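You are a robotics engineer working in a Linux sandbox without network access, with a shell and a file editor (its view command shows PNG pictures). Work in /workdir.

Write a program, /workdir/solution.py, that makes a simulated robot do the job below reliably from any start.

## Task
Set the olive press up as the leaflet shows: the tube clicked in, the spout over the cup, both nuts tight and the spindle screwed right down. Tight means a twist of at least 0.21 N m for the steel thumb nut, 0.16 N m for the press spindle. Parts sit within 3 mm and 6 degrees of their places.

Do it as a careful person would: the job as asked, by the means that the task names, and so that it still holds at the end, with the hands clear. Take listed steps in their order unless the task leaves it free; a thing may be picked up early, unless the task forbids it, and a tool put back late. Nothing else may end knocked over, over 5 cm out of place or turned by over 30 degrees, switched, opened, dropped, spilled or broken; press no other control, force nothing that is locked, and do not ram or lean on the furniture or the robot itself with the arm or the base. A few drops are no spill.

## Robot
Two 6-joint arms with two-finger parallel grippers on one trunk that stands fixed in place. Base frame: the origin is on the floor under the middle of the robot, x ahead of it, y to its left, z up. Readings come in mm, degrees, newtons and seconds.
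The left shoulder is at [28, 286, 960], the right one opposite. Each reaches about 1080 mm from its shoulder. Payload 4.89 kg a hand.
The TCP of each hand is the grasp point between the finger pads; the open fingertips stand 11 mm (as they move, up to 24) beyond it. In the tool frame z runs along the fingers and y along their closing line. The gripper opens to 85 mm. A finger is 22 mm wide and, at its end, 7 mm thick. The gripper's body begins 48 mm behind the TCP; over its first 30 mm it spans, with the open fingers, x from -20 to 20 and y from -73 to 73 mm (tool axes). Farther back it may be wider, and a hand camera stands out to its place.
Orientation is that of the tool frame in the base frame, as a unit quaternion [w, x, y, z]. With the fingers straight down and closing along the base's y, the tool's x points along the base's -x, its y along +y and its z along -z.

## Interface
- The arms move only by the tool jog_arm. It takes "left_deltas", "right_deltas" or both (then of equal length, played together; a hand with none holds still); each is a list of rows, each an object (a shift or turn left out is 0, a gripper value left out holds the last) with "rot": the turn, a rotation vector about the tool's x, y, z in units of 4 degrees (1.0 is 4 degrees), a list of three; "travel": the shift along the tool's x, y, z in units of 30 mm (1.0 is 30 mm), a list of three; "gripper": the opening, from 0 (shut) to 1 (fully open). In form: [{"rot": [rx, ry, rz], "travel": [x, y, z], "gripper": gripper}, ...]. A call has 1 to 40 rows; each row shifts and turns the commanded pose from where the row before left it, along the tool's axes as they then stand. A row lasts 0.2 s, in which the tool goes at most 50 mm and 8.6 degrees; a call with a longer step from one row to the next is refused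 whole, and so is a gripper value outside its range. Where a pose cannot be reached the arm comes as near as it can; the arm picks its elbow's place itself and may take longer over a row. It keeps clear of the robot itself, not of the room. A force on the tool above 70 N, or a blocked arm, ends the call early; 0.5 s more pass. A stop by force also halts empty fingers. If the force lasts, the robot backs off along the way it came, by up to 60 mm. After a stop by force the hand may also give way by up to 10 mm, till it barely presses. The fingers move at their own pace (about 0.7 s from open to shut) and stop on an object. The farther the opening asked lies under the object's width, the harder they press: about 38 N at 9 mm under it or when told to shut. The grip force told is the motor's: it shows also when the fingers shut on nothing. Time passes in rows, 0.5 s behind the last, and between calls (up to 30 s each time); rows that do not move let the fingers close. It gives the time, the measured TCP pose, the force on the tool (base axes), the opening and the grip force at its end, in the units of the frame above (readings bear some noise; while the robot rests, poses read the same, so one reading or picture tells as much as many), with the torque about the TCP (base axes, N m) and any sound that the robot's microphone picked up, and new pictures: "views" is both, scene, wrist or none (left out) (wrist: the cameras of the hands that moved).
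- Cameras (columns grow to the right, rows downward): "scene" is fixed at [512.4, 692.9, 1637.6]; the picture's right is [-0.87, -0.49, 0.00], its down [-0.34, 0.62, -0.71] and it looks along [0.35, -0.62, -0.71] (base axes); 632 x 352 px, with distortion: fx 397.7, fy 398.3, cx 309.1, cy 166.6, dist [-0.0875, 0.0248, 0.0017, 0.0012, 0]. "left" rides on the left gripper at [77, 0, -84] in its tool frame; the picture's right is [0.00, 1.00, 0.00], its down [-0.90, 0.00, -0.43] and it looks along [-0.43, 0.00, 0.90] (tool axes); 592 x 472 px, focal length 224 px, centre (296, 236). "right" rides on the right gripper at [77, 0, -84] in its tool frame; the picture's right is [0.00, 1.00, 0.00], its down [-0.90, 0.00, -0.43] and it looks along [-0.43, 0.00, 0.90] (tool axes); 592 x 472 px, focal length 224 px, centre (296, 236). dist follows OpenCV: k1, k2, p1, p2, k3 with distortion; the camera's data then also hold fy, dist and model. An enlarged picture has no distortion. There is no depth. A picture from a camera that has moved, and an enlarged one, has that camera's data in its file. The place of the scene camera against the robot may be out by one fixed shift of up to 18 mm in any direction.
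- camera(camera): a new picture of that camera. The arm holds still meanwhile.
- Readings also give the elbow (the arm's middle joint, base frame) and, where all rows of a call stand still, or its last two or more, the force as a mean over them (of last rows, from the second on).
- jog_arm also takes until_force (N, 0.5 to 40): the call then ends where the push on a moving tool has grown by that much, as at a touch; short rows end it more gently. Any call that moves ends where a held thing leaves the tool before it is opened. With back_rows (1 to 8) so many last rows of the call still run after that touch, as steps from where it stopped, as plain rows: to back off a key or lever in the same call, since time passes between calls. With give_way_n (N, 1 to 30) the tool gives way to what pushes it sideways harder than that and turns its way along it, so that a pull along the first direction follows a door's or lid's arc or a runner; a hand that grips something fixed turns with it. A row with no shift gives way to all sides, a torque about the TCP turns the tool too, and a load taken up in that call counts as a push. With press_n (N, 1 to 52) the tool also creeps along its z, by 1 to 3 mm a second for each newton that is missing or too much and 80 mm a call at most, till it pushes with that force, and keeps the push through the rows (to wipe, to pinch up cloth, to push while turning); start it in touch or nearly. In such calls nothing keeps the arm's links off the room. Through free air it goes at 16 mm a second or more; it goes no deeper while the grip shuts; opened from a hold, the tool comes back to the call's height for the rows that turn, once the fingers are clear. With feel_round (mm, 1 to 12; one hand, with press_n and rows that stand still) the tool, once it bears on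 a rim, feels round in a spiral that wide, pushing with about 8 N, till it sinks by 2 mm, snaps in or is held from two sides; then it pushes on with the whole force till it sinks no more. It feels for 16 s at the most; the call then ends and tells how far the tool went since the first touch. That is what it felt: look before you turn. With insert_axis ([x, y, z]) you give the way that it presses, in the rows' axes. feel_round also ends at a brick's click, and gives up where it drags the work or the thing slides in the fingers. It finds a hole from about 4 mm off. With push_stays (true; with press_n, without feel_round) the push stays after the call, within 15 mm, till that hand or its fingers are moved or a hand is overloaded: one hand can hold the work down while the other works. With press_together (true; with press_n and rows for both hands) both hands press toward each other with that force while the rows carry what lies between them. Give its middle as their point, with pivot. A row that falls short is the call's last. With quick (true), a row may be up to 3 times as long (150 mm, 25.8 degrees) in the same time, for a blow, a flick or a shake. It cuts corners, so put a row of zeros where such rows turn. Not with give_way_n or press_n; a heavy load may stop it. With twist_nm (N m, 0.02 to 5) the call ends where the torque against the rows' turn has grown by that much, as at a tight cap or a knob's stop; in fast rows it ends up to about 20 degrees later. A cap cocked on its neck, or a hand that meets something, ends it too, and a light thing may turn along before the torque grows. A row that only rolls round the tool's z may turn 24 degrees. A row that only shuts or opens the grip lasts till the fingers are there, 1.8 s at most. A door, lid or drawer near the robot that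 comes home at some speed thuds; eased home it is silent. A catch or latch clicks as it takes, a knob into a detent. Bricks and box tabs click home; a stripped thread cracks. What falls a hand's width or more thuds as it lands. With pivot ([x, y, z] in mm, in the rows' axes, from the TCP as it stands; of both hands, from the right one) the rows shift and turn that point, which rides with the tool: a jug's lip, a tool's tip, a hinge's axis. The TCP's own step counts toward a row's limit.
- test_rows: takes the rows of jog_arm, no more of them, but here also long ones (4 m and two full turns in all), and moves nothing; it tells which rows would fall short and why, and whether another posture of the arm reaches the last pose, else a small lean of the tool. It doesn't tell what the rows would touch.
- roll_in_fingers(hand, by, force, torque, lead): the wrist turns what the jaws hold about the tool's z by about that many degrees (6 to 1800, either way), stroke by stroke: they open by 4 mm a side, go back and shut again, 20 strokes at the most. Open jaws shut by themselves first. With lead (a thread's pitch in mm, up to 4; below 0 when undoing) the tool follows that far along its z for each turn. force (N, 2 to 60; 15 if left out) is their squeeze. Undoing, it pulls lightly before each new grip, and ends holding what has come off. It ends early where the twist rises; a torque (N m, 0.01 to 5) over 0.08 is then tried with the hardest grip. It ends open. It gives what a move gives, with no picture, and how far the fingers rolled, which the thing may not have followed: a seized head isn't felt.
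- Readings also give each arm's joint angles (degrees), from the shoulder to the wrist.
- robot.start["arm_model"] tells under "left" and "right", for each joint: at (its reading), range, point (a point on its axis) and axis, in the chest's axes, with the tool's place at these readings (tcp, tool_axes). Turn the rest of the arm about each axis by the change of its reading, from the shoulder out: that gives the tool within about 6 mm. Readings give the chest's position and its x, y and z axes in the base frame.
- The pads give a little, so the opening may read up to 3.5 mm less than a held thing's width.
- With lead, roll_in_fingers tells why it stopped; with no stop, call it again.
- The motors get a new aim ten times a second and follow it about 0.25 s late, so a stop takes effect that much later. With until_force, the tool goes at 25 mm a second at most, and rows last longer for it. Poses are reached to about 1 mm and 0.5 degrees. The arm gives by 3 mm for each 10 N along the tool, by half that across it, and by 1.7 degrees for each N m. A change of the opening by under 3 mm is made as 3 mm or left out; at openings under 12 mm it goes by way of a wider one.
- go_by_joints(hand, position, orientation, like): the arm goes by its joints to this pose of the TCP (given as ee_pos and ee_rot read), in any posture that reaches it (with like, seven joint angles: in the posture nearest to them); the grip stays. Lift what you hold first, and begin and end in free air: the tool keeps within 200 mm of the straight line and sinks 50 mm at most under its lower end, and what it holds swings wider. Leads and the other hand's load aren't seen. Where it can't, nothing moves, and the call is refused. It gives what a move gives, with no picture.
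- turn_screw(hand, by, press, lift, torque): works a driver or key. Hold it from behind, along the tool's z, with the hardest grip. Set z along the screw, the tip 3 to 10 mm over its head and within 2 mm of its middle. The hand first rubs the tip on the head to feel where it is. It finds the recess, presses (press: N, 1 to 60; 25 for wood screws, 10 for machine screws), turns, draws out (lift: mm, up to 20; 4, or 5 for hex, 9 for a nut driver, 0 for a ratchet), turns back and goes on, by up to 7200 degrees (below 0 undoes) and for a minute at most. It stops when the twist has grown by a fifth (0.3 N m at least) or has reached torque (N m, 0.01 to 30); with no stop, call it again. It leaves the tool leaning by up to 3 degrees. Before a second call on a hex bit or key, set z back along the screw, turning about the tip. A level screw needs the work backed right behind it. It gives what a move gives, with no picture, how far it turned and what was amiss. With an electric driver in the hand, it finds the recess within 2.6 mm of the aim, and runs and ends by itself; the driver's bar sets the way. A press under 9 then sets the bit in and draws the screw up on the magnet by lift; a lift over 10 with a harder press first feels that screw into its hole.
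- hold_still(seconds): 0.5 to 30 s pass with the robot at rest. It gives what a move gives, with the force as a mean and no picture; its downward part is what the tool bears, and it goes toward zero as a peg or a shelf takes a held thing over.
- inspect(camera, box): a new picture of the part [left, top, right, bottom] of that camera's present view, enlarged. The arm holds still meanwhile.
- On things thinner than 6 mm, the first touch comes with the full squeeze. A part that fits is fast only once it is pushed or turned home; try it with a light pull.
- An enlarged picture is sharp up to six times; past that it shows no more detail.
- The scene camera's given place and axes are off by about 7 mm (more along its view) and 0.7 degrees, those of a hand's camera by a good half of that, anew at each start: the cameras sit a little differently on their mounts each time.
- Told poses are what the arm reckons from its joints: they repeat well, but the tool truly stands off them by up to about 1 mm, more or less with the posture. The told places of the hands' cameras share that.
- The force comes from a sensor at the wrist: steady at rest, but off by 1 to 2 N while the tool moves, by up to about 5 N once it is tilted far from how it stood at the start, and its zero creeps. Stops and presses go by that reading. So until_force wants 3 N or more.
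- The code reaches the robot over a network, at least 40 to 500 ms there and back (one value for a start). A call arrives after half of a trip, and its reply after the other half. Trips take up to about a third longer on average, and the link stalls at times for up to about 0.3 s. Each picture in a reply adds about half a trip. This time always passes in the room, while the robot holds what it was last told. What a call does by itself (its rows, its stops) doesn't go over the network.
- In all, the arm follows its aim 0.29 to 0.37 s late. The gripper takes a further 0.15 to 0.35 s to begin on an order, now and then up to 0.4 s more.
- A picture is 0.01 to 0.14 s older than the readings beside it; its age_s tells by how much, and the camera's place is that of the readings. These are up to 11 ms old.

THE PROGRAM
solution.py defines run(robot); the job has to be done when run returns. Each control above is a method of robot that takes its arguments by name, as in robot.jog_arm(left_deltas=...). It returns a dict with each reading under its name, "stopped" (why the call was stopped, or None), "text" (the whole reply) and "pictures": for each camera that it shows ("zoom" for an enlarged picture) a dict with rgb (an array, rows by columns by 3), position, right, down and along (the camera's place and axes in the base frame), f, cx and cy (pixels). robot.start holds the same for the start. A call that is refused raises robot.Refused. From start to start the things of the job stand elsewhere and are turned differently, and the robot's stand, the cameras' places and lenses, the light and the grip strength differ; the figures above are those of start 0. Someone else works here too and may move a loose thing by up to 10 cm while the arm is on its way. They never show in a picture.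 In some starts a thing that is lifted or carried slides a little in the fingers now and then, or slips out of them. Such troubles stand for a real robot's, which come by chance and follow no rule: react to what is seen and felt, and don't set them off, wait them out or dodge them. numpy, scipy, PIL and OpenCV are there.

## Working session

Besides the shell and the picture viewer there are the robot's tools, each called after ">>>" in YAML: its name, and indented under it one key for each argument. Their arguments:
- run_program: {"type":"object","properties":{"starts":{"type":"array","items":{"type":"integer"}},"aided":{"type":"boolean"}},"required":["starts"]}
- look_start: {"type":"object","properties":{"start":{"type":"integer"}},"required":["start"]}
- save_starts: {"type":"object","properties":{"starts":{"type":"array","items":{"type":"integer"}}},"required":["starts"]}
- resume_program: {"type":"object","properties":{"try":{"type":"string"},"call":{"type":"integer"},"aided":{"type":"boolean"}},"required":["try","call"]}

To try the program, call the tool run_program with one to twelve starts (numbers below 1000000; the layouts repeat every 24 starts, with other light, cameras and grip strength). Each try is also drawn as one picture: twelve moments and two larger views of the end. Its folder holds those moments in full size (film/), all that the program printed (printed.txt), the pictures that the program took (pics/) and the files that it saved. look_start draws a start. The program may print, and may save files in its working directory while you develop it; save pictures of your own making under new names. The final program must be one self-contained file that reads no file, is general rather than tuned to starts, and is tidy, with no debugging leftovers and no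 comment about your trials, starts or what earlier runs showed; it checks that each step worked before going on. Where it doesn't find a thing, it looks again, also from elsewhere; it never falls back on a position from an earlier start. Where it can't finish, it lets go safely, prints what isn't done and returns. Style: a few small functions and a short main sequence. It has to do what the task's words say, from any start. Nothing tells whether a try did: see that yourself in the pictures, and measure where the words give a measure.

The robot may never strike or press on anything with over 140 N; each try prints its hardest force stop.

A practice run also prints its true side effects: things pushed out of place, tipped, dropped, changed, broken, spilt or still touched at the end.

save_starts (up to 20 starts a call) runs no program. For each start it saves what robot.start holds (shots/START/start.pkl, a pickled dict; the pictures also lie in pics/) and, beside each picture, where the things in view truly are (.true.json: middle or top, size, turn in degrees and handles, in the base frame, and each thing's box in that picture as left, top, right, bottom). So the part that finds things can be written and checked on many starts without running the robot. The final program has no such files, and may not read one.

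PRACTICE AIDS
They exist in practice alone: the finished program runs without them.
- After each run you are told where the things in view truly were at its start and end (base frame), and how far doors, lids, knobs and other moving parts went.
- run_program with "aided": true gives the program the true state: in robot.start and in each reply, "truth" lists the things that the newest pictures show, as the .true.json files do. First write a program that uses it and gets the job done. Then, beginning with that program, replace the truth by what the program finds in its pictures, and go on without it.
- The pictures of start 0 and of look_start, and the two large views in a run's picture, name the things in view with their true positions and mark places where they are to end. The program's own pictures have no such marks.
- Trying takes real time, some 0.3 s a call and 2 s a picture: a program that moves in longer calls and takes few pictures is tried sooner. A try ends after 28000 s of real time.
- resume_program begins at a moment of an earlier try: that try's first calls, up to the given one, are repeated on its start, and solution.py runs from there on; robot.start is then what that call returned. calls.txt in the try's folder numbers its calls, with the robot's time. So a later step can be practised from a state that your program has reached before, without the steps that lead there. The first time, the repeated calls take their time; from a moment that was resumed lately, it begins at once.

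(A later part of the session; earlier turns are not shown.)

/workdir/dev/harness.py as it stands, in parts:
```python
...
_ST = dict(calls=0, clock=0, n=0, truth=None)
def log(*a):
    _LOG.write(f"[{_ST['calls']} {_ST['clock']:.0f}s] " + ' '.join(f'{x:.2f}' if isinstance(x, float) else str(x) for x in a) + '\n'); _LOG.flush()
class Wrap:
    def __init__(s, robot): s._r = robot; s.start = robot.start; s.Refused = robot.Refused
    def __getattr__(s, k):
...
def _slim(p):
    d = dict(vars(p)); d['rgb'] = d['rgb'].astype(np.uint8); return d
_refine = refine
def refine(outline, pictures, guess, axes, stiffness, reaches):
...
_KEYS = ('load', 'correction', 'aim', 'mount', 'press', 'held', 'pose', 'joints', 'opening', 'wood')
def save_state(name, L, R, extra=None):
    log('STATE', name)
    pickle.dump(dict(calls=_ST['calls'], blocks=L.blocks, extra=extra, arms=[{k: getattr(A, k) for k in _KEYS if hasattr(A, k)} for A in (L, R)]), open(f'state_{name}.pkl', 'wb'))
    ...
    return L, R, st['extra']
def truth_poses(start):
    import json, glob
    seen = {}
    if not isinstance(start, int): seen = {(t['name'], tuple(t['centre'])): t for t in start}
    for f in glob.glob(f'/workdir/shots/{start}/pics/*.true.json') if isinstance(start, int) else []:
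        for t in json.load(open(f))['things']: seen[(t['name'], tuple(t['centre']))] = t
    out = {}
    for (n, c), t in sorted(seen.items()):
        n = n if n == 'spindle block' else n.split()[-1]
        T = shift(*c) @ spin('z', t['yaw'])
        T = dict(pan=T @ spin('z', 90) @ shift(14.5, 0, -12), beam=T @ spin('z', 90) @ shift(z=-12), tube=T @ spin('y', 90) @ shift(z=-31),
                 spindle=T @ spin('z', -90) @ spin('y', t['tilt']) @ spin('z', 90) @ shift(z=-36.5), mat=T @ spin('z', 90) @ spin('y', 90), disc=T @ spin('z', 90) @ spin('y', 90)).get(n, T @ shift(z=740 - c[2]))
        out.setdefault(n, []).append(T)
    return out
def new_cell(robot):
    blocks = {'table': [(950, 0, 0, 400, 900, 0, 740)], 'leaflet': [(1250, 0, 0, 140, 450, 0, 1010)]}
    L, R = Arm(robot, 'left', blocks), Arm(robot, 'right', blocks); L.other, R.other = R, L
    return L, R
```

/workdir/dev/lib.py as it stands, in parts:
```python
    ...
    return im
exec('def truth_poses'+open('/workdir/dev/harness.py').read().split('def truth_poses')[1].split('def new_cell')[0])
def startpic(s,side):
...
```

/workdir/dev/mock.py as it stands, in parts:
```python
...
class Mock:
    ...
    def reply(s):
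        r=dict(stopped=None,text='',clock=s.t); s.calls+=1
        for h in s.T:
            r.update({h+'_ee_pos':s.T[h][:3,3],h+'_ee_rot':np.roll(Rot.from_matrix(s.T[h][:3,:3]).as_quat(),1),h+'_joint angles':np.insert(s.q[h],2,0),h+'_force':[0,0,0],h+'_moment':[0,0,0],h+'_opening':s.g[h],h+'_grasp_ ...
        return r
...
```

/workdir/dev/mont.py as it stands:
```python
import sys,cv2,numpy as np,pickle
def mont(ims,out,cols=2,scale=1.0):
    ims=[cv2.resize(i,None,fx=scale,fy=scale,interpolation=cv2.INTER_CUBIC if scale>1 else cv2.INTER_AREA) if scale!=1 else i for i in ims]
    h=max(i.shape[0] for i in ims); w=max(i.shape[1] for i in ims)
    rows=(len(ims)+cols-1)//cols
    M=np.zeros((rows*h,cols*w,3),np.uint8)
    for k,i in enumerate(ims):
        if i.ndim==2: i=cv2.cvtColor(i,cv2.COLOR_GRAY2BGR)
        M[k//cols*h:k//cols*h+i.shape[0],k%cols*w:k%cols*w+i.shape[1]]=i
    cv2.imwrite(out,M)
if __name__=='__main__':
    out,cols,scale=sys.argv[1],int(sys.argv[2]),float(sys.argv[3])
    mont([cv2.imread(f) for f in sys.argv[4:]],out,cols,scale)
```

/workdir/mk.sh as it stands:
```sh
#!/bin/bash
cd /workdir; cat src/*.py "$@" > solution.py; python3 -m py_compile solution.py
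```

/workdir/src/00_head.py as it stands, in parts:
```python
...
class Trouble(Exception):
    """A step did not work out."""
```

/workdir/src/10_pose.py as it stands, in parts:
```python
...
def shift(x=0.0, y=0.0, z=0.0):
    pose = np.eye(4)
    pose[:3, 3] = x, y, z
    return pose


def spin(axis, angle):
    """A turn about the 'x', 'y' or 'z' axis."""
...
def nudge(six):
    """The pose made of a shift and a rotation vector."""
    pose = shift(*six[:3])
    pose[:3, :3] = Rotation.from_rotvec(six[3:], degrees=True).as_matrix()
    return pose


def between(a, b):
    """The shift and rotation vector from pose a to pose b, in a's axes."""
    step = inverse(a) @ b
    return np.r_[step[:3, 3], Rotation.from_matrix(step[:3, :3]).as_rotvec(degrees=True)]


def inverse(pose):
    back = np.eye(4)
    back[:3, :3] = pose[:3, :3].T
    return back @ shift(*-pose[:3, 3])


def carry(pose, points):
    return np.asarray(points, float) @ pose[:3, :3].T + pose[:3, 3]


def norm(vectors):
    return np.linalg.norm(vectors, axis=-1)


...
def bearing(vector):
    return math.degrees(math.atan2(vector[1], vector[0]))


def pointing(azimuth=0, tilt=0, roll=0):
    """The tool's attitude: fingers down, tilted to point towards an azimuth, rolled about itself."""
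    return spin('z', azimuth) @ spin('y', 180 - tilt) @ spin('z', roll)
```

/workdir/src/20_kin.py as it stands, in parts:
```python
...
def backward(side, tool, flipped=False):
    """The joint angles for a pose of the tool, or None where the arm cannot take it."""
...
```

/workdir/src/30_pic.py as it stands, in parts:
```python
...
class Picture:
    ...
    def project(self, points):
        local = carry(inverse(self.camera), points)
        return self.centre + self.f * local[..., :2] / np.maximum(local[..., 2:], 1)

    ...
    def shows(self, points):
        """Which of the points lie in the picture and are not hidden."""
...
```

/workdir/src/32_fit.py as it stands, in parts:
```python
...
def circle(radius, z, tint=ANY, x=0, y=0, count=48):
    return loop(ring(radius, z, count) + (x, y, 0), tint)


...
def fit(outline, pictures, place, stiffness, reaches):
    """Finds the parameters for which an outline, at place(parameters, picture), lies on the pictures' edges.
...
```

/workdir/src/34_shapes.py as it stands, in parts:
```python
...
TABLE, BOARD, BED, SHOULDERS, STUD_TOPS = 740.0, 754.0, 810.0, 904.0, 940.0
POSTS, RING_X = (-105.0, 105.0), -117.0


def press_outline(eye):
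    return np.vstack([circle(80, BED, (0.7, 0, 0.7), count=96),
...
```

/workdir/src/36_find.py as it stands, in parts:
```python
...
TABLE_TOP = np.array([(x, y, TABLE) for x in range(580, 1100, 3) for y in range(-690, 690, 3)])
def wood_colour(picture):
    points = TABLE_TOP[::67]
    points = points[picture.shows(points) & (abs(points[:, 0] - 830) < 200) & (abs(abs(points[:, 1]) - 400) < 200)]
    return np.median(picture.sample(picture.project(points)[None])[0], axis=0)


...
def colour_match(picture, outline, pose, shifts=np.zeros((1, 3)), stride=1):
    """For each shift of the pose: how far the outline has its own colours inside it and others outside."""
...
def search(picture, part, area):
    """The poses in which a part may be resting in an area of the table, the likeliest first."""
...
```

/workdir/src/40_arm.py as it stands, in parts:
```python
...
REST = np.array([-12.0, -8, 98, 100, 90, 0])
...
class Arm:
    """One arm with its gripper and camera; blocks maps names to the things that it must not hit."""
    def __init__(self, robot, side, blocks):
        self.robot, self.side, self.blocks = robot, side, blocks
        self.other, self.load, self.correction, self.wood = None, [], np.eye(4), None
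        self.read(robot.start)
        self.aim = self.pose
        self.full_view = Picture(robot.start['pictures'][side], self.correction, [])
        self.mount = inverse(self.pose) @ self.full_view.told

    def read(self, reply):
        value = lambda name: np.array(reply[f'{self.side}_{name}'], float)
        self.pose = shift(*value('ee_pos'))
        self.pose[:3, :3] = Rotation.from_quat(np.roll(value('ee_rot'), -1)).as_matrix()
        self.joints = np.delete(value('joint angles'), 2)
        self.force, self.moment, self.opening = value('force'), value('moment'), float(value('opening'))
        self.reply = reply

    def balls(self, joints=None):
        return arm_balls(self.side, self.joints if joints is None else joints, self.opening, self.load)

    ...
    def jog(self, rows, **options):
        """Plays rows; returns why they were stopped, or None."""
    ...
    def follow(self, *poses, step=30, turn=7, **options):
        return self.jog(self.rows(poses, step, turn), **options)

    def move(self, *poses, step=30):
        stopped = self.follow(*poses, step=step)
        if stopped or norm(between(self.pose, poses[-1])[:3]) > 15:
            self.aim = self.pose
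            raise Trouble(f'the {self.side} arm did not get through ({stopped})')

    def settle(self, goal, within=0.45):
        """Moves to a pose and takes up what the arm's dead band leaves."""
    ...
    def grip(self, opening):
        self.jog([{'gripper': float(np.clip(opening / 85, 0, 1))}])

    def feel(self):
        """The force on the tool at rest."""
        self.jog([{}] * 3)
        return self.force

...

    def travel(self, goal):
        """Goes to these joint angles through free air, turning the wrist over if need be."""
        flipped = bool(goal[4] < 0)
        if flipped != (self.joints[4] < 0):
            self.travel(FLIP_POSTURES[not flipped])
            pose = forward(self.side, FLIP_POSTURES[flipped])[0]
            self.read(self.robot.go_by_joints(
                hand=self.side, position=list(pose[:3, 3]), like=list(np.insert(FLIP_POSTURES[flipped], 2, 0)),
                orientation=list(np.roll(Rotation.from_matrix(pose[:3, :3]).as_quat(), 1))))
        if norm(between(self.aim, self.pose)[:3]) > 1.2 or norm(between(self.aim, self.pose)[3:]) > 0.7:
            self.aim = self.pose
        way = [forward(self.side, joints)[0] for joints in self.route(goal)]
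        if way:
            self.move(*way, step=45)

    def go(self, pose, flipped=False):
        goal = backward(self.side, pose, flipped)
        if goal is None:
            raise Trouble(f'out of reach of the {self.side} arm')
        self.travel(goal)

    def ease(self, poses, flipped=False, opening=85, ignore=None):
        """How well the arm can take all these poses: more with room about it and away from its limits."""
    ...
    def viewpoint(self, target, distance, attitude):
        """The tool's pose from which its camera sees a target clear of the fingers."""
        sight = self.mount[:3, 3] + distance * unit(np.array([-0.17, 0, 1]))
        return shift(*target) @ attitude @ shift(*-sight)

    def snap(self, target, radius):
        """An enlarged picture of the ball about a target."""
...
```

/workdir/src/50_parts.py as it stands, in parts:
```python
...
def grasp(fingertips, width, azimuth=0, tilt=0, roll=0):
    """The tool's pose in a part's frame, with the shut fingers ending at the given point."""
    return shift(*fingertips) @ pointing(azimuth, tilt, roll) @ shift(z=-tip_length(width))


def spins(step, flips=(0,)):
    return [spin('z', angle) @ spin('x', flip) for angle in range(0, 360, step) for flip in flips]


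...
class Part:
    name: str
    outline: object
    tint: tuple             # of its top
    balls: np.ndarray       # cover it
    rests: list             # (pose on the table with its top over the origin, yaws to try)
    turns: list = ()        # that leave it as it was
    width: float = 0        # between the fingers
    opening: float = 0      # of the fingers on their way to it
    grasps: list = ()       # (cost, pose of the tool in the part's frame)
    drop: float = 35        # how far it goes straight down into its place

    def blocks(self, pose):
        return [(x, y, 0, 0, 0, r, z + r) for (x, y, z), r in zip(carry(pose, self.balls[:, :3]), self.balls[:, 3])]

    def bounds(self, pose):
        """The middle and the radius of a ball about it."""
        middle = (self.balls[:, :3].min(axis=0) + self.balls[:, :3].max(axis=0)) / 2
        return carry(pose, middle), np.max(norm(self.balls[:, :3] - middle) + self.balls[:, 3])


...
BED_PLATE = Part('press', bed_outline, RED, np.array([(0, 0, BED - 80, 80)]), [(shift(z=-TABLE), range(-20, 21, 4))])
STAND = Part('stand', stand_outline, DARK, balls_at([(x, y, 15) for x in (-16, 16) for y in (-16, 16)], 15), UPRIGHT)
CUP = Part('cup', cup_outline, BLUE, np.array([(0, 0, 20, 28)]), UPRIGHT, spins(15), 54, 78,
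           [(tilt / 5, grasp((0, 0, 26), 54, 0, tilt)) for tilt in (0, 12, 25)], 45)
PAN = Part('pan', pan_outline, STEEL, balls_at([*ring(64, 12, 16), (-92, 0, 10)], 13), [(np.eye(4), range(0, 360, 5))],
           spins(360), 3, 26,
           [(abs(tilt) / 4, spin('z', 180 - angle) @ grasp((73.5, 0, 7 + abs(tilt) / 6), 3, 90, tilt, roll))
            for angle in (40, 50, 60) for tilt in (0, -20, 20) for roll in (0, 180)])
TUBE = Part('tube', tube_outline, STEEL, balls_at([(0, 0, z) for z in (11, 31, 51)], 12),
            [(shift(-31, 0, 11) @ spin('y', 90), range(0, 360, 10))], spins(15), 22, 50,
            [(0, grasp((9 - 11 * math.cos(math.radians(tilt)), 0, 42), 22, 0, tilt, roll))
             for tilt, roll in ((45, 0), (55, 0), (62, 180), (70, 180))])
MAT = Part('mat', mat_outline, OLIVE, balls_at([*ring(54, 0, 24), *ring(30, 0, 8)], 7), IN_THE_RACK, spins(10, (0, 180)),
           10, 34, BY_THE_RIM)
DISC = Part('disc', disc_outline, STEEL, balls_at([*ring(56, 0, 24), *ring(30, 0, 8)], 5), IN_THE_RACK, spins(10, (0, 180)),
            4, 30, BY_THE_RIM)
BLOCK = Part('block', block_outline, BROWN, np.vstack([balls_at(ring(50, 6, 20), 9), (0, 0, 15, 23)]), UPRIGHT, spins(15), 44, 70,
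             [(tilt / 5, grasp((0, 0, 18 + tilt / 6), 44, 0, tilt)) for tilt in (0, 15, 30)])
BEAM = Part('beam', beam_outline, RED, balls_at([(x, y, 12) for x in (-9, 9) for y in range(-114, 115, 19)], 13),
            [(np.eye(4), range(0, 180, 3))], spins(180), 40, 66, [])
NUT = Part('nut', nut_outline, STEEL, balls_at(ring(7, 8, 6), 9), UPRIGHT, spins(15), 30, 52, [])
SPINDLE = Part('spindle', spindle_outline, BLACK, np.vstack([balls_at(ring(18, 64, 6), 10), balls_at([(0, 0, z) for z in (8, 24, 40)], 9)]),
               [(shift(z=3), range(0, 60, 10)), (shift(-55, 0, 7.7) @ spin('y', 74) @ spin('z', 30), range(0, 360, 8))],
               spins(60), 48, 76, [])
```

```bash
cd /workdir && python3 - <<'E'
s=open('src/50_parts.py').read()
s=s.replace("""    drop: float = 35        # how far it goes straight down into its place
""","""    drop: float = 35        # how far it goes straight down into its place
    lookalikes: list = ()   # poses in its own frame that it is easily mistaken for
""")
s=s.replace("""            for angle in (40, 50, 60) for tilt in (0, -20, 20) for roll in (0, 180)])""","""            for angle in (40, 50, 60) for tilt in (0, -20, 20) for roll in (0, 180)],
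           lookalikes=[spin('z', angle) for angle in (-9, -4.5, 4.5, 9)])""")
s=s.replace("""((45, 0), (55, 0), (62, 180), (70, 180))])""","""((45, 0), (55, 0), (62, 180), (70, 180))],
            lookalikes=[shift(z=62) @ spin('x', 180)])""")
s=s.replace("""spins(180), 40, 66, [])""","""spins(180), 40, 66,
            [(tilt / 8, grasp((0, tilt / 6, 4 + tilt / 7), 40, 90, tilt, roll))
             for tilt, roll in ((0, 0), (15, 0), (30, 0), (15, 180), (30, 180), (45, 180))], 45)""")
s=s.replace("""[(shift(z=3), range(0, 60, 10)), (shift(-55, 0, 7.7) @ spin('y', 74) @ spin('z', 30), range(0, 360, 8))],
               spins(60), 48, 76, [])""","""[(shift(z=3), range(0, 60, 10)), (shift(-55, 0, 8) @ spin('y', 74), range(0, 360, 8))],
               spins(60), 48, 76, [], lookalikes=[spin('z', angle) for angle in (20, 40)])""")
open('src/50_parts.py','w').write(s)
s=open('src/40_arm.py').read()
s=s.replace("""        if way:
            self.move(*way, step=45)
""","""        if abs(goal - self.joints).max() > 0.5:
            self.move(*way, step=45)
""")
s=s.replace("""    def travel(self, goal):""","""    def travel(self, goal):""")
s=s.replace("self.other, self.load, self.correction, self.wood = None, [], np.eye(4), None","""self.outwards = 1 if side == 'left' else -1
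        self.other = self.press = self.wood = self.held = None
        self.load, self.things, self.correction = [], [], np.eye(4)""")
open('src/40_arm.py','w').write(s)
E
cat > src/60_look.py <<'E'
# ---------------------------------------------------------------- looking

# Stiffnesses of three shifts, three turns and the part's turn about its own axis.
ON_A_LEVEL = (0.01, 0.01, 20, 20, 20, 0.05, 0.05)   # a part that rests, in the base's axes
IN_THE_JAWS = (0.1, 0.6, 0.1, 1.5, 0.2, 1.5, 0.1)   # a part that is held, in the tool's axes
VIEWS = ((820, 340, 520, 0, 6), (850, 100, 500, 10, 12), (800, 420, 440, 35, 22))   # x, y, distance, azimuth, tilt


@dataclasses.dataclass(eq=False)
class Thing:
    """A part as seen somewhere, with a mark from 0 to 1 for how well it matched."""
    part: Part
    pose: np.ndarray
    mark: float

    def covers(self, other):
        hull = cv2.convexHull(carry(self.pose, self.part.balls[:, :3])[:, :2].astype(np.float32))
        middle = other.part.bounds(other.pose)[0]
        return cv2.pointPolygonTest(hull, tuple(middle[:2]), True) > -10 - self.part.balls[:, 3].min()


def refine(outline, pictures, guess, axes, stiffness, reaches):
    """Moves a guessed pose, along and about the given axes, until the outline lies on the pictures' edges."""
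    def place(values, _=None):
        return axes @ nudge(values[:6]) @ inverse(axes) @ guess @ spin('z', values[6])

    values, share = fit(outline, pictures, place, stiffness, reaches)
    return place(values), share


def identify(picture, part, guess, reaches=(6, 4, 2, 1, 1)):
    """The part as it rests near the guess."""
    def attempt(start):
        pose, share = refine(part.outline, [picture], start, shift(*part.bounds(guess)[0]), ON_A_LEVEL, reaches)
        return Thing(part, pose, share * max(0, colour_match(picture, part.outline, pose)[0]))

    return max((attempt(guess @ other) for other in (np.eye(4), *part.lookalikes)), key=lambda thing: thing.mark)


def look_at(arm, part, guess):
    middle, radius = part.bounds(guess)
    return identify(arm.snap(middle, radius + 15), part, guess)


def overview(arm, view, middle_y=0):
    x, y, distance, azimuth, tilt = view
    target = np.array([x, middle_y + arm.outwards * y, TABLE])
    arm.other.travel(REST)
    arm.go(arm.viewpoint(target, distance, pointing(-arm.outwards * azimuth, tilt)))
    if arm.opening < 80:
        arm.grip(85)
    arm.feel()
    picture = arm.snap(target, 340)
    if arm.wood is None:
        arm.wood = picture.wood = wood_colour(picture)
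    return picture


def slots_beside(mats):
    """The places in the rack next to these mats and between them."""
    poses = [mat.pose @ shift(z=step * SLOT_PITCH) for mat in mats for step in (-1, 1, -2, 2)]
    return [pose for pose in poses if all(norm(pose[:3, 3] - mat.pose[:3, 3]) > 25 for mat in mats)]


def look_round(arm, view, parts):
    """Notes which of the parts stand on this arm's half of the table, and where."""
    picture = overview(arm, view, arm.press[1, 3])
    x, y, _ = carry(inverse(arm.press), TABLE_TOP).T
    area = TABLE_TOP[(abs(arm.outwards * y - 320) < 350) & ((abs(x + 40) > 120) | (abs(y) > 135))]
    things = []
    for group in (set(parts) - {DISC}, set(parts) & {DISC}, {STAND}):
        candidates = []
        for part in group:
            mats = [thing for thing in things if thing.part is MAT]
            guesses = slots_beside(mats) if part is DISC else search(picture, part, area)[:3 + 2 * parts.count(part)]
            candidates += [identify(picture, part, guess, (4, 2, 1.5)) for guess in guesses]
        for thing in sorted(candidates, key=lambda thing: -thing.mark):
            wanted = sum(other.part is thing.part for other in things) < max(1, parts.count(thing.part))
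            if wanted and thing.mark > 0.15 and not any(other.covers(thing) or thing.covers(other) for other in things):
                things.append(thing)
    log('round', arm.side, *(f'{t.part.name} {t.part.bounds(t.pose)[0][:2].round()} {t.mark:.2f};' for t in things))
    for thing in arm.things:
        arm.blocks.pop(thing, None)
    arm.things = things
    arm.blocks.update({thing: thing.part.blocks(thing.pose) for thing in things})
    arm.blocks['rack'] += [(*thing.pose[:2, 3], bearing(thing.pose[:, 2]), 26, 52, 0, RACK_TOP)
                           for thing in things if thing.part in (MAT, DISC)]


def find(arms, part, parts):
    """The arm that has the part before it, and the part as it sees it; parts are all that are still loose."""
    def marks(arm):
        return [thing.mark for thing in arm.things if thing.part is part] + [0]

    for view, arm in itertools.product(VIEWS, sorted(arms, key=lambda arm: -max(marks(arm)))):
        look_round(arm, view, parts)
        for thing in (thing for thing in arm.things if thing.part is part):
            closer = look_at(arm, part, thing.pose)
            log('closer', part.name, closer.pose[:3, 3], closer.mark)
            if closer.mark > 0.2:
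                thing.pose = closer.pose
                return arm, thing
    raise Trouble(f'the {part.name} was not found')


def calibrate(arm, press):
    """Sees the press from several sides, which gives both its pose and how the camera sits on the hand."""
    target, pictures = carry(press, (-40, 0, 800)), []
    arm.other.travel(REST)
    for distance, azimuth, tilt, roll in ((330, 20, 30, -85), (430, 35, 28, 0), (300, 20, 45, 0), (350, 15, 33, 130)):
        arm.go(arm.viewpoint(target, distance, pointing(-arm.outwards * azimuth, tilt, -arm.outwards * roll)))
        arm.feel()
        pictures.append(arm.snap(target, 175))

    def place(values, picture):
        return picture.camera @ inverse(picture.told @ nudge(values[3:])) @ press @ shift(*values[:2]) @ spin('z', values[2])

    values, share = fit(press_outline, pictures, place, [0, 0, 0] + [0.02] * 6, (12, 8, 5, 3, 2, 1.5, 1, 1))
    log('calibrate', arm.side, values, share)
    if share < 0.55:
        raise Trouble('the press was not seen clearly')
    arm.correction, arm.press = nudge(values[3:]), press @ shift(*values[:2]) @ spin('z', values[2])


def press_blocks(press):
    def block(x, y, *size):
        return (*carry(press, (x, y, 0))[:2], bearing(press[:, 0]), *size)

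    return [block(-40, 0, 120, 135, 0, BOARD), block(0, 0, 20, 125, 0, 800), block(0, 0, 0, 0, 80, BED),
            *(block(0, y, 0, 0, 9, SHOULDERS) for y in POSTS), *(block(0, y, 0, 0, 4, STUD_TOPS) for y in POSTS),
            block(350, 0, 140, 350, 0, 1010)]


def survey(arms, parts):
    """Finds the press, calibrates both cameras on it and notes what stands about."""
    for view, arm in itertools.product(VIEWS[1:] + VIEWS[:1], arms):
        guesses = search(overview(arm, view), BED_PLATE, TABLE_TOP)
        if guesses:
            log('press', guesses[0][:2, 3], bearing(guesses[0][:, 0]))
            arm.blocks['press'] = press_blocks(guesses[0])
            arm.blocks['unseen'] = [(*TABLE_BLOCK[:6], 870)]
            calibrate(arm, guesses[0])
            calibrate(arm.other, arm.press)
            arm.blocks['press'] = press_blocks(arm.press)
            for each in (arm, arm.other):
                look_round(each, VIEWS[0], parts)
            del arm.blocks['unseen']
            return
    raise Trouble('the press was not found')


E
cat > src/70_handle.py <<'E'
# ---------------------------------------------------------------- taking and placing

BACK = shift(z=-70)                             # from a grasp to the pose before it


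@dataclasses.dataclass
class Plan:
    ease: float
    hold: np.ndarray        # the tool's pose in the part's frame
    flipped: bool           # whether the wrist is turned over
    here: np.ndarray        # the part's pose when it is taken
    seat: np.ndarray        # and when it is let go


def plan_grasp(arm, thing, seats):
    """The best way to take a thing to one of the seats."""
    part = thing.part

    def best(poses, opening, rise):
        tools = [pose @ hold for pose in poses]
        marks = [arm.ease((tool, tool @ BACK, shift(z=rise) @ tool), flipped, opening, thing) for tool in tools]
        return max(marks), poses[np.argmax(marks)]

    plans = []
    for (cost, hold), flipped in itertools.product(part.grasps, (False, True)):
        taking, here = best([thing.pose @ turn for turn in part.turns], part.opening, 45)
        if taking > -math.inf:
            placing, seat = best(seats, part.width + 8, part.drop)
            plans.append(Plan(taking + placing - cost - 10 * flipped, hold, flipped, here, seat))
    return max((plan for plan in plans if plan.ease > -math.inf), key=lambda plan: plan.ease, default=None)


def take(arm, thing, plan):
    """Grips the thing and lifts it; the arm then knows it as its load."""
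    part = thing.part
    arm.grip(part.opening)
    arm.go(plan.here @ plan.hold @ BACK, plan.flipped)
    arm.feel()
    seen = look_at(arm, part, plan.here)
    change = between(plan.here, seen.pose)
    log('seen', part.name, change, seen.mark)
    if seen.mark < 0.15 or norm(change[:3]) > 15:
        raise Trouble(f'the {part.name} is no longer where it was')
    tool = seen.pose @ plan.hold
    arm.settle(tool @ BACK @ shift(z=15))
    if arm.follow(tool, step=5, until_force=6):
        arm.move(tool @ BACK)
        raise Trouble(f'the fingers met something over the {part.name}')
    arm.grip(part.width - 12)
    log('grip', part.name, arm.opening, arm.reply[arm.side + '_grasp_force'], arm.feel(), arm.moment)
    if not -5 < arm.opening - part.width < 8:
        arm.grip(part.opening)
        arm.move(tool @ BACK)
        raise Trouble(f'the fingers missed the {part.name}')
    arm.things.remove(thing)
    del arm.blocks[thing]
    carry_as(arm, part, seen.pose)
    arm.move(shift(z=45) @ tool, step=12)
    log('lifted', arm.opening, arm.feel(), arm.moment)


def carry_as(arm, part, pose):
    arm.held = inverse(arm.pose) @ pose
    arm.load = [np.c_[carry(arm.held, part.balls[:, :3]), part.balls[:, 3]]]


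def check_hold(arm, part, observer=None):
    """Measures how the part sits in the fingers, with the other hand's camera as well if it is given."""
    guess = arm.pose @ arm.held
    middle, radius = part.bounds(guess)
    pictures = [arm.snap(middle, radius + 10)]
    if observer:
        pictures.append(observer.snap(middle, radius + 10))
        pictures[1].camera = arm.press @ inverse(observer.press) @ pictures[1].camera
    axes = arm.pose @ shift(z=15)
    found, share = max((refine(part.outline, pictures, guess @ other, axes, IN_THE_JAWS, (7, 4, 2, 1, 1))
                        for other in (np.eye(4), *part.lookalikes)), key=lambda result: result[1])
    log('hold', part.name, between(axes, found @ inverse(guess) @ axes), share)
    carry_as(arm, part, found)


def lower(arm, goal, start, force=4, beyond=4):
    """Goes straight down to a touch near the goal; returns how far above the goal that was."""
    arm.settle(shift(z=start) @ goal)
    arm.follow(shift(z=-beyond) @ goal, step=2, until_force=force)
    log('lower', arm.pose[:3, 3] - goal[:3, 3], arm.force, arm.moment, arm.reply['stopped'] is not None)
    return arm.pose[2, 3] - goal[2, 3]


def release(arm, part, by=14):
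    arm.grip(part.width + by)
    arm.load, arm.held = [], None
    arm.move(arm.aim @ BACK, step=10)


def bring(arms, part, parts, seat, rise=0):
    """Fetches the part to just over its seat, given in the press's frame; returns the arm and the part's goal."""
    arm, thing = find(arms, part, parts)
    plan = plan_grasp(arm, thing, [shift(z=rise) @ arm.press @ seat @ turn for turn in part.turns])
    if not plan:
        raise Trouble(f'no way to take the {part.name}')
    log('plan', part.name, plan.ease, *(backward(arm.side, T @ plan.hold, plan.flipped).round() for T in (plan.here, plan.seat)))
    take(arm, thing, plan)
    arm.go(shift(z=part.drop) @ plan.seat @ plan.hold, plan.flipped)
    arm.feel()
    return arm, plan.seat


E
rm src/60_bench.py
python3 - <<'E'
s=open('/workdir/src/34_shapes.py').read()
s=s.replace("POSTS, RING_X = (-105.0, 105.0), -117.0\n","POSTS, RING_X = (-105.0, 105.0), -117.0\nRACK_TOP, SLOT_PITCH = 784.0, 52.0\nTABLE_BLOCK = (950, 0, 0, 400, 900, 0, TABLE)\n")
open('/workdir/src/34_shapes.py','w').write(s)
s=open('/workdir/dev/harness.py').read()
a=s.index('_refine = refine'); b=s.index('_KEYS =')
s=s[:a]+'''def _shot(tag, pictures, items, data=None):
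    _ST['n'] += 1; ims = []
    for pic in pictures:
        im = np.ascontiguousarray(pic.rgb[..., ::-1].astype(np.uint8))
        for outline, pose in items:
            e = outline(carry(inverse(pose), pic.camera[:3, 3])); X = carry(pose, e[:, :3])
            for u, k in zip(pic.project(X), pic.shows(X)):
                cv2.circle(im, tuple(int(round(a * 8)) for a in np.clip(u, -999, 9999)), 8, (0, 255, 0) if k else (255, 0, 255), -1, cv2.LINE_AA, 3)
        cv2.putText(im, f"{_ST['calls']} {tag}", (4, 20), 0, 0.7, (0, 255, 255), 2); ims.append(im)
    name = f"f{_ST['calls']:04d}_{tag.split()[0]}"
    cv2.imwrite(name + '.jpg', np.hstack(ims))
    pickle.dump(([_slim(p) for p in pictures], [T for _, T in items], data), open(name + '.pkl', 'wb'))
_PICS = []
_snap = Arm.snap
def _snap2(self, *a):
    _PICS.append(_snap(self, *a)); del _PICS[:-4]; return _PICS[-1]
Arm.snap = _snap2
_look_at, _look_round, _check_hold = look_at, look_round, check_hold
def look_at(arm, part, guess, *a, **k):
    t = _look_at(arm, part, guess, *a, **k); _shot(f'look_{part.name} {t.mark:.2f}', _PICS[-1:], [(part.outline, t.pose)], guess); return t
def look_round(arm, *a):
    _look_round(arm, *a); _shot('round', _PICS[-1:], [(t.part.outline, t.pose) for t in arm.things], arm.press)
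def check_hold(arm, part, observer=None):
    guess = arm.pose @ arm.held
    try: return _check_hold(arm, part, observer)
    finally:
        if arm.held is not None: _shot(f'hold_{part.name}', _PICS[-2 if observer else -1:], [(part.outline, arm.pose @ arm.held)], (guess, arm.pose))
def truth(*names):
    return [(t['centre'], t['yaw'], t['tilt']) for t in _ST['truth'] or [] if t['name'].split()[-1] in names]
'''+s[b:]
a=s.index('def save_state'); b=s.index('def truth_poses')
s=s[:a]+'''def save_state(name, arms, extra=None):
    log('STATE', name)
    arms = sorted(arms, key=lambda A: A.side)
    things = [[(t.part.name, t.pose, t.mark) for t in A.things] for A in arms]
    pickle.dump(dict(calls=_ST['calls'], blocks={k: v for k, v in arms[0].blocks.items() if isinstance(k, str)}, things=things, extra=extra,
                     arms=[{k: getattr(A, k) for k in _KEYS} for A in arms], start={k: v for k, v in _ST['start'].items() if k != 'truth'}), open(f'state_{name}.pkl', 'wb'))
def load_state(robot, path):
    st = pickle.load(open(path, 'rb'))
    robot.start = _ST['start'] = st['start']
    L, R = Arm(robot, 'left', st['blocks']), Arm(robot, 'right', st['blocks']); L.other, R.other = R, L
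    for A, d, things in zip((L, R), st['arms'], st['things']):
        A.__dict__.update(d); A.things = [Thing(globals()[n.upper()], T, m) for n, T, m in things]
        A.blocks.update({t: t.part.blocks(t.pose) for t in A.things})
    _ST['calls'] = st['calls']
    return L, R, st['extra']
'''+s[b:]
s=s.replace("def __init__(s, robot): s._r = robot; s.start = robot.start;","def __init__(s, robot): s._r = robot; s.start = _ST['start'] = robot.start;")
s=s[:s.index('def new_cell')]+'''def new_cell(robot):
    blocks = {'table': [TABLE_BLOCK], 'unseen': [(*TABLE_BLOCK[:6], 945)], 'rack': []}
    L, R = Arm(robot, 'left', blocks), Arm(robot, 'right', blocks); L.other, R.other = R, L
    return L, R
'''
open('/workdir/dev/harness.py','w').write(s)
E
cat > dev/t5.py <<'E'
def run(robot):
    robot = Wrap(robot)
    L, R = new_cell(robot); arms = (R, L)
    parts = [CUP, PAN, TUBE, MAT, MAT, DISC, MAT, MAT, BLOCK, BEAM, NUT, NUT, SPINDLE]
    survey(arms, parts)
    save_state('cal', arms)
    for part, seat in ((CUP, shift(RING_X, 0, BOARD)), (PAN, shift(0, 0, BED)), (TUBE, shift(0, 0, BED + 3))):
        for _ in range(3):
            try:
                A, goal = bring(arms, part, parts, seat); break
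            except Trouble as e: log('TROUBLE', e)
        check_hold(A, part)
        save_state('over_' + part.name, arms, goal)
        tool = goal @ inverse(A.held)
        if part is TUBE:
            lower(A, tool, 22)
            A.jog([{}] * 10, press_n=45, feel_round=3, insert_axis=list(-A.pose[2, :3]))
            log('push', A.pose[:3, 3] - tool[:3, 3], A.force, A.moment, list(A.reply))
            check_hold(A, part)
        else:
            lower(A, tool, 12)
        release(A, part)
        t = look_at(A, part, goal); log('placed', between(goal, t.pose), t.mark, truth(part.name))
        A.blocks[part.name] = part.blocks(goal); parts.remove(part)
        save_state(part.name, arms)
E
./mk.sh dev/harness.py dev/t5.py
```

```text
(no output)
```

>>> run_program:
  starts: [0]
  aided: true

```text
start 0: the program ran to its end; ended at 336 s after 138 calls; force stops 0; side effects: none; picture: runs/013_start0/film.png
truly, at the start (base frame, mm): blue tasting cup middle [898.0, 396.0, 763.0], turned -112.0 degrees; spouted oil pan middle [830.0, 234.0, 752.0], turned -97.0 degrees; woven press mat middle [927.0, -250.0, 806.0], turned -16.0 degrees; woven press mat middle [913.0, -300.0, 806.0], turned -16.0 degrees; steel press disc middle [871.0, -450.0, 806.0], turned -16.0 degrees; woven press mat middle [899.0, -350.0, 806.0], turned -16.0 degrees; woven press mat middle [885.0, -400.0, 806.0], turned -16.0 degrees; wooden pressure block middle [708.0, -277.0, 758.0], turned -121.0 degrees; red cross beam middle [1030.0, 297.0, 752.0], turned 66.0 degrees; centre tube middle [692.0, 248.0, 751.0], turned 73.0 degrees; steel thumb nut middle [656.0, -437.0, 748.0], turned -103.0 degrees; steel thumb nut middle [723.0, -400.0, 748.0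], turned -131.0 degrees; press spindle middle [727.0, -472.0, 781.0], turned -97.0 degrees
truly, at the end (base frame, mm): blue tasting cup middle [754.0, -50.0, 777.0], turned -112.0 degrees; spouted oil pan middle [857.0, -50.0, 822.0], turned -90.0 degrees; woven press mat middle [927.0, -250.0, 806.0], turned -16.0 degrees; woven press mat middle [913.0, -300.0, 806.0], turned -16.0 degrees; steel press disc middle [871.0, -450.0, 806.0], turned -16.0 degrees; woven press mat middle [899.0, -350.0, 806.0], turned -16.0 degrees; woven press mat middle [885.0, -400.0, 806.0], turned -16.0 degrees; wooden pressure block middle [708.0, -277.0, 758.0], turned -121.0 degrees; red cross beam middle [1030.0, 297.0, 752.0], turned 66.0 degrees; centre tube middle [633.0, 345.0, 751.0], turned 151.0 degrees; steel thumb nut middle [656.0, -437.0, 748.0], turned -103.0 degrees; steel thumb nut middle [723.0, -400.0, 748.0], turned -131.0 degrees; press spindle middle [727.0, -472.0, 781.0], turned -97.0 degrees; mat rack middle [899.0, -350.0, 761.0], turned -106.0 degrees; leaflet middle [1163.0, -114.0, 873.0], turned -93.0 degrees; spindle block middle [727.0, -472.0, 755.0], turned -97.0 degrees
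```

```bash
cd /workdir && cut -c1-250 runs/013_start0/log.txt; ls runs/013_start0/*.jpg | xargs -n1 basename | tr '\n' ' '
```

```text
[4 6s] press [868. -51.] 0.00
[16 33s] calibrate right [ 1.82 -0.5   0.   -1.52  0.66  4.84 -0.02  0.13  0.27] 0.87
[29 68s] calibrate left [ 0.07  0.9   0.01  1.62 -1.87 -3.23 -0.19  0.15 -0.09] 0.86
[33 76s] round right spindle [ 727. -475.] 0.76; mat [ 884. -402.] 0.63; nut [ 657. -438.] 0.61; nut [ 724. -401.] 0.57; mat [ 897. -351.] 0.55; tube [1076.  -53.] 0.47; mat [ 911. -302.] 0.39; block [ 709. -280.] 0.33; disc [ 869. -452.] 0.45;
[37 98s] round left beam [1030.  298.] 0.87; pan [829. 233.] 0.84; tube [692. 247.] 0.73; cup [897. 395.] 0.72; nut [953. -48.] 0.37;
[37 98s] STATE cal
[39 116s] round left beam [1030.  297.] 0.89; cup [898. 395.] 0.85; pan [830. 233.] 0.74; tube [692. 247.] 0.69; nut [953. -48.] 0.31;
[40 116s] closer cup [897.89 395.16 740.  ] 0.9474592
[40 116s] plan cup 110.34 [ -8.  59.  53. 112.  90.  -5.] [ 25.  58.  53. 111.  90.  25.]
[44 138s] seen cup [-0.13  0.04 -0.    0.    0.   -1.85] 0.8125
[49 146s] grip cup 53.20 34.80 [ 0.4 -0.1  0.8] [-0.02  0.05  0.  ]
[51 149s] lifted 53.20 [ 0.5  0.4 -0.7] [-0.06  0.05 -0.03]
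[54 154s] hold cup [ 0.9  -1.21  0.11 -0.09  0.81  0.01] 0.80
[54 154s] STATE over_cup
[60 164s] lower [ 0.5  -0.51 -0.02] [1.2 0.5 1.4] [-0.09  0.14  0.02] True
[63 168s] placed [ 0.99 -0.32 -0.    0.    0.    1.46] 0.83024544 [([754.0, -50.0, 777.0], -112.0, 0)]
[63 168s] STATE cup
[67 174s] round left beam [1030.  298.] 0.87; pan [829. 234.] 0.77; tube [692. 247.] 0.69; nut [954. -48.] 0.33; spindle [936. 613.] 0.15;
[68 174s] closer pan [843.72 231.58 740.  ] 0.8344717
[68 174s] plan pan 90.56 [  0.  48.  78. 126.  90.  43.] [ 20.  61.  42. 102.  90.  70.]
[72 195s] seen pan [ 0.09 -0.13  0.   -0.   -0.    0.16] 0.78601074
[80 209s] grip pan 4.10 34.60 [ 0.4 -0.1  0.7] [0.18 0.04 0.13]
[82 212s] lifted 4.10 [ 0.7 -0.3 -3.6] [0.24 0.29 0.01]
[85 218s] hold pan [-0.11  0.05  0.6  -0.53 -0.17  1.58] 0.88
[85 218s] STATE over_pan
[88 223s] lower [-0.1   0.32 -0.6 ] [-0.4 -0.9 -1.5] [0.18 0.16 0.03] True
[91 227s] placed [ 0.13  0.15 -0.   -0.    0.   -0.01] 0.63481164 [([856.0, -50.0, 822.0], -90.0, 0)]
[91 227s] STATE pan
[95 234s] round left beam [1030.  298.] 0.87; tube [692. 248.] 0.64; nut [953. -47.] 0.15;
[96 234s] closer tube [682.9  217.61 751.  ] 0.692323
[96 234s] plan tube 107.14 [-13.  46.  88. 108.  52.  52.] [ 24.  56.  69. 169.  96.   6.]
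[100 251s] seen tube [-0.01 -1.26  0.44 -0.2   0.   -0.03] 0.00
[100 251s] TROUBLE the tube is no longer where it was
[104 258s] round left beam [1030.  298.] 0.87; tube [652. 316.] 0.73;
[105 258s] closer tube [643.92 285.75 751.  ] 0.68085927
[105 258s] plan tube 107.62 [-20.  41.  97. 110.  54.  44.] [ 24.  56.  69. 169.  96.   6.]
[109 275s] seen tube [   0.     -0.12   57.07 -179.38    1.46    0.04] 0.5296658
[109 275s] TROUBLE the tube is no longer where it was
[113 282s] round left beam [1030.  298.] 0.87; tube [653. 315.] 0.68; nut [949. -29.] 0.18; spindle [935. 612.] 0.16; stand [673. 383.] 0.47;
[114 282s] closer tube [644.24 285.55 751.  ] 0.64929694
[114 282s] plan tube 84.41 [-17.  39.  98. 116.  62.  53.] [ 24.  59.  72. 185.  97.   5.]
[118 300s] seen tube [ 0.02  0.67 -1.3   0.47 -0.01 -1.29] 0.6018128
[125 311s] grip tube 21.90 37.90 [-0.2 -0.6 -1.5] [-0.02  0.01 -0.01]
[126 313s]    TEXT stopped in row 4 (left hand): the held thing left the tool; the commanded pose is now the measured one
[126 313s] TROUBLE the left arm did not get through (stopped in row 4 (left hand): the held thing left the tool; the commanded pose is now the measured one)
[127 313s] hold tube [-2.45  0.26 -2.46 -0.01 -0.18 -0.01] 0.11
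[127 313s] STATE over_tube
[133 327s] lower [ 0.47  0.25 -4.26] [ 1.1 -0.9  2.3] [0.04 0.32 0.1 ] False
[134 332s]    TEXT the left tool went since the first touch: [-1.6, 0.0, -8.0]
[134 332s]    TEXT stopped in row 10 (left hand): it sank and bears again, or is held from two sides; the commanded pose is now the measured one
[134 332s] push [ -1.43   0.05 -25.56] [-0.5 -0.8  5. ] [0.11 0.37 0.08] ['stopped', 'text', 'clock', 'left_ee_pos', 'left_ee_rot', 'left_force', 'left_mean force', 'left_moment', 'left_opening', 'left_grasp_force', 'left_joint angles', 'left_elbow',
[135 332s] hold tube [ 0.42 -0.03 -0.2   0.11 -0.43  0.1 ] 0.28
[138 336s] placed [ 7.3   1.19  0.   -0.   -0.    5.7 ] 0.117212534 [([633.0, 345.0, 751.0], 151.0, 90)]
[138 336s] STATE tube
f0033_round.jpg f0037_round.jpg f0039_round.jpg f0040_look_cup.jpg f0044_look_cup.jpg f0054_hold_cup.jpg f0063_look_cup.jpg f0067_round.jpg f0068_look_pan.jpg f0072_look_pan.jpg f0085_hold_pan.jpg f0091_look_pan.jpg f0095_round.jpg f0096_look_tube.jpg f0100_look_tube.jpg f0104_round.jpg f0105_look_tube.jpg f0109_look_tube.jpg f0113_round.jpg f0114_look_tube.jpg f0118_look_tube.jpg f0127_hold_tube.jpg f0135_hold_tube.jpg f0138_look_tube.jpg 
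```

```bash
cd /workdir/runs/013_start0 && python3 ../../dev/mont.py /tmp/o.jpg 4 0.75 f0033_round.jpg f0054_hold_cup.jpg f0085_hold_pan.jpg f0105_look_tube.jpg f0109_look_tube.jpg f0114_look_tube.jpg f0118_look_tube.jpg f0127_hold_tube.jpg
```

```text
(no output)
```

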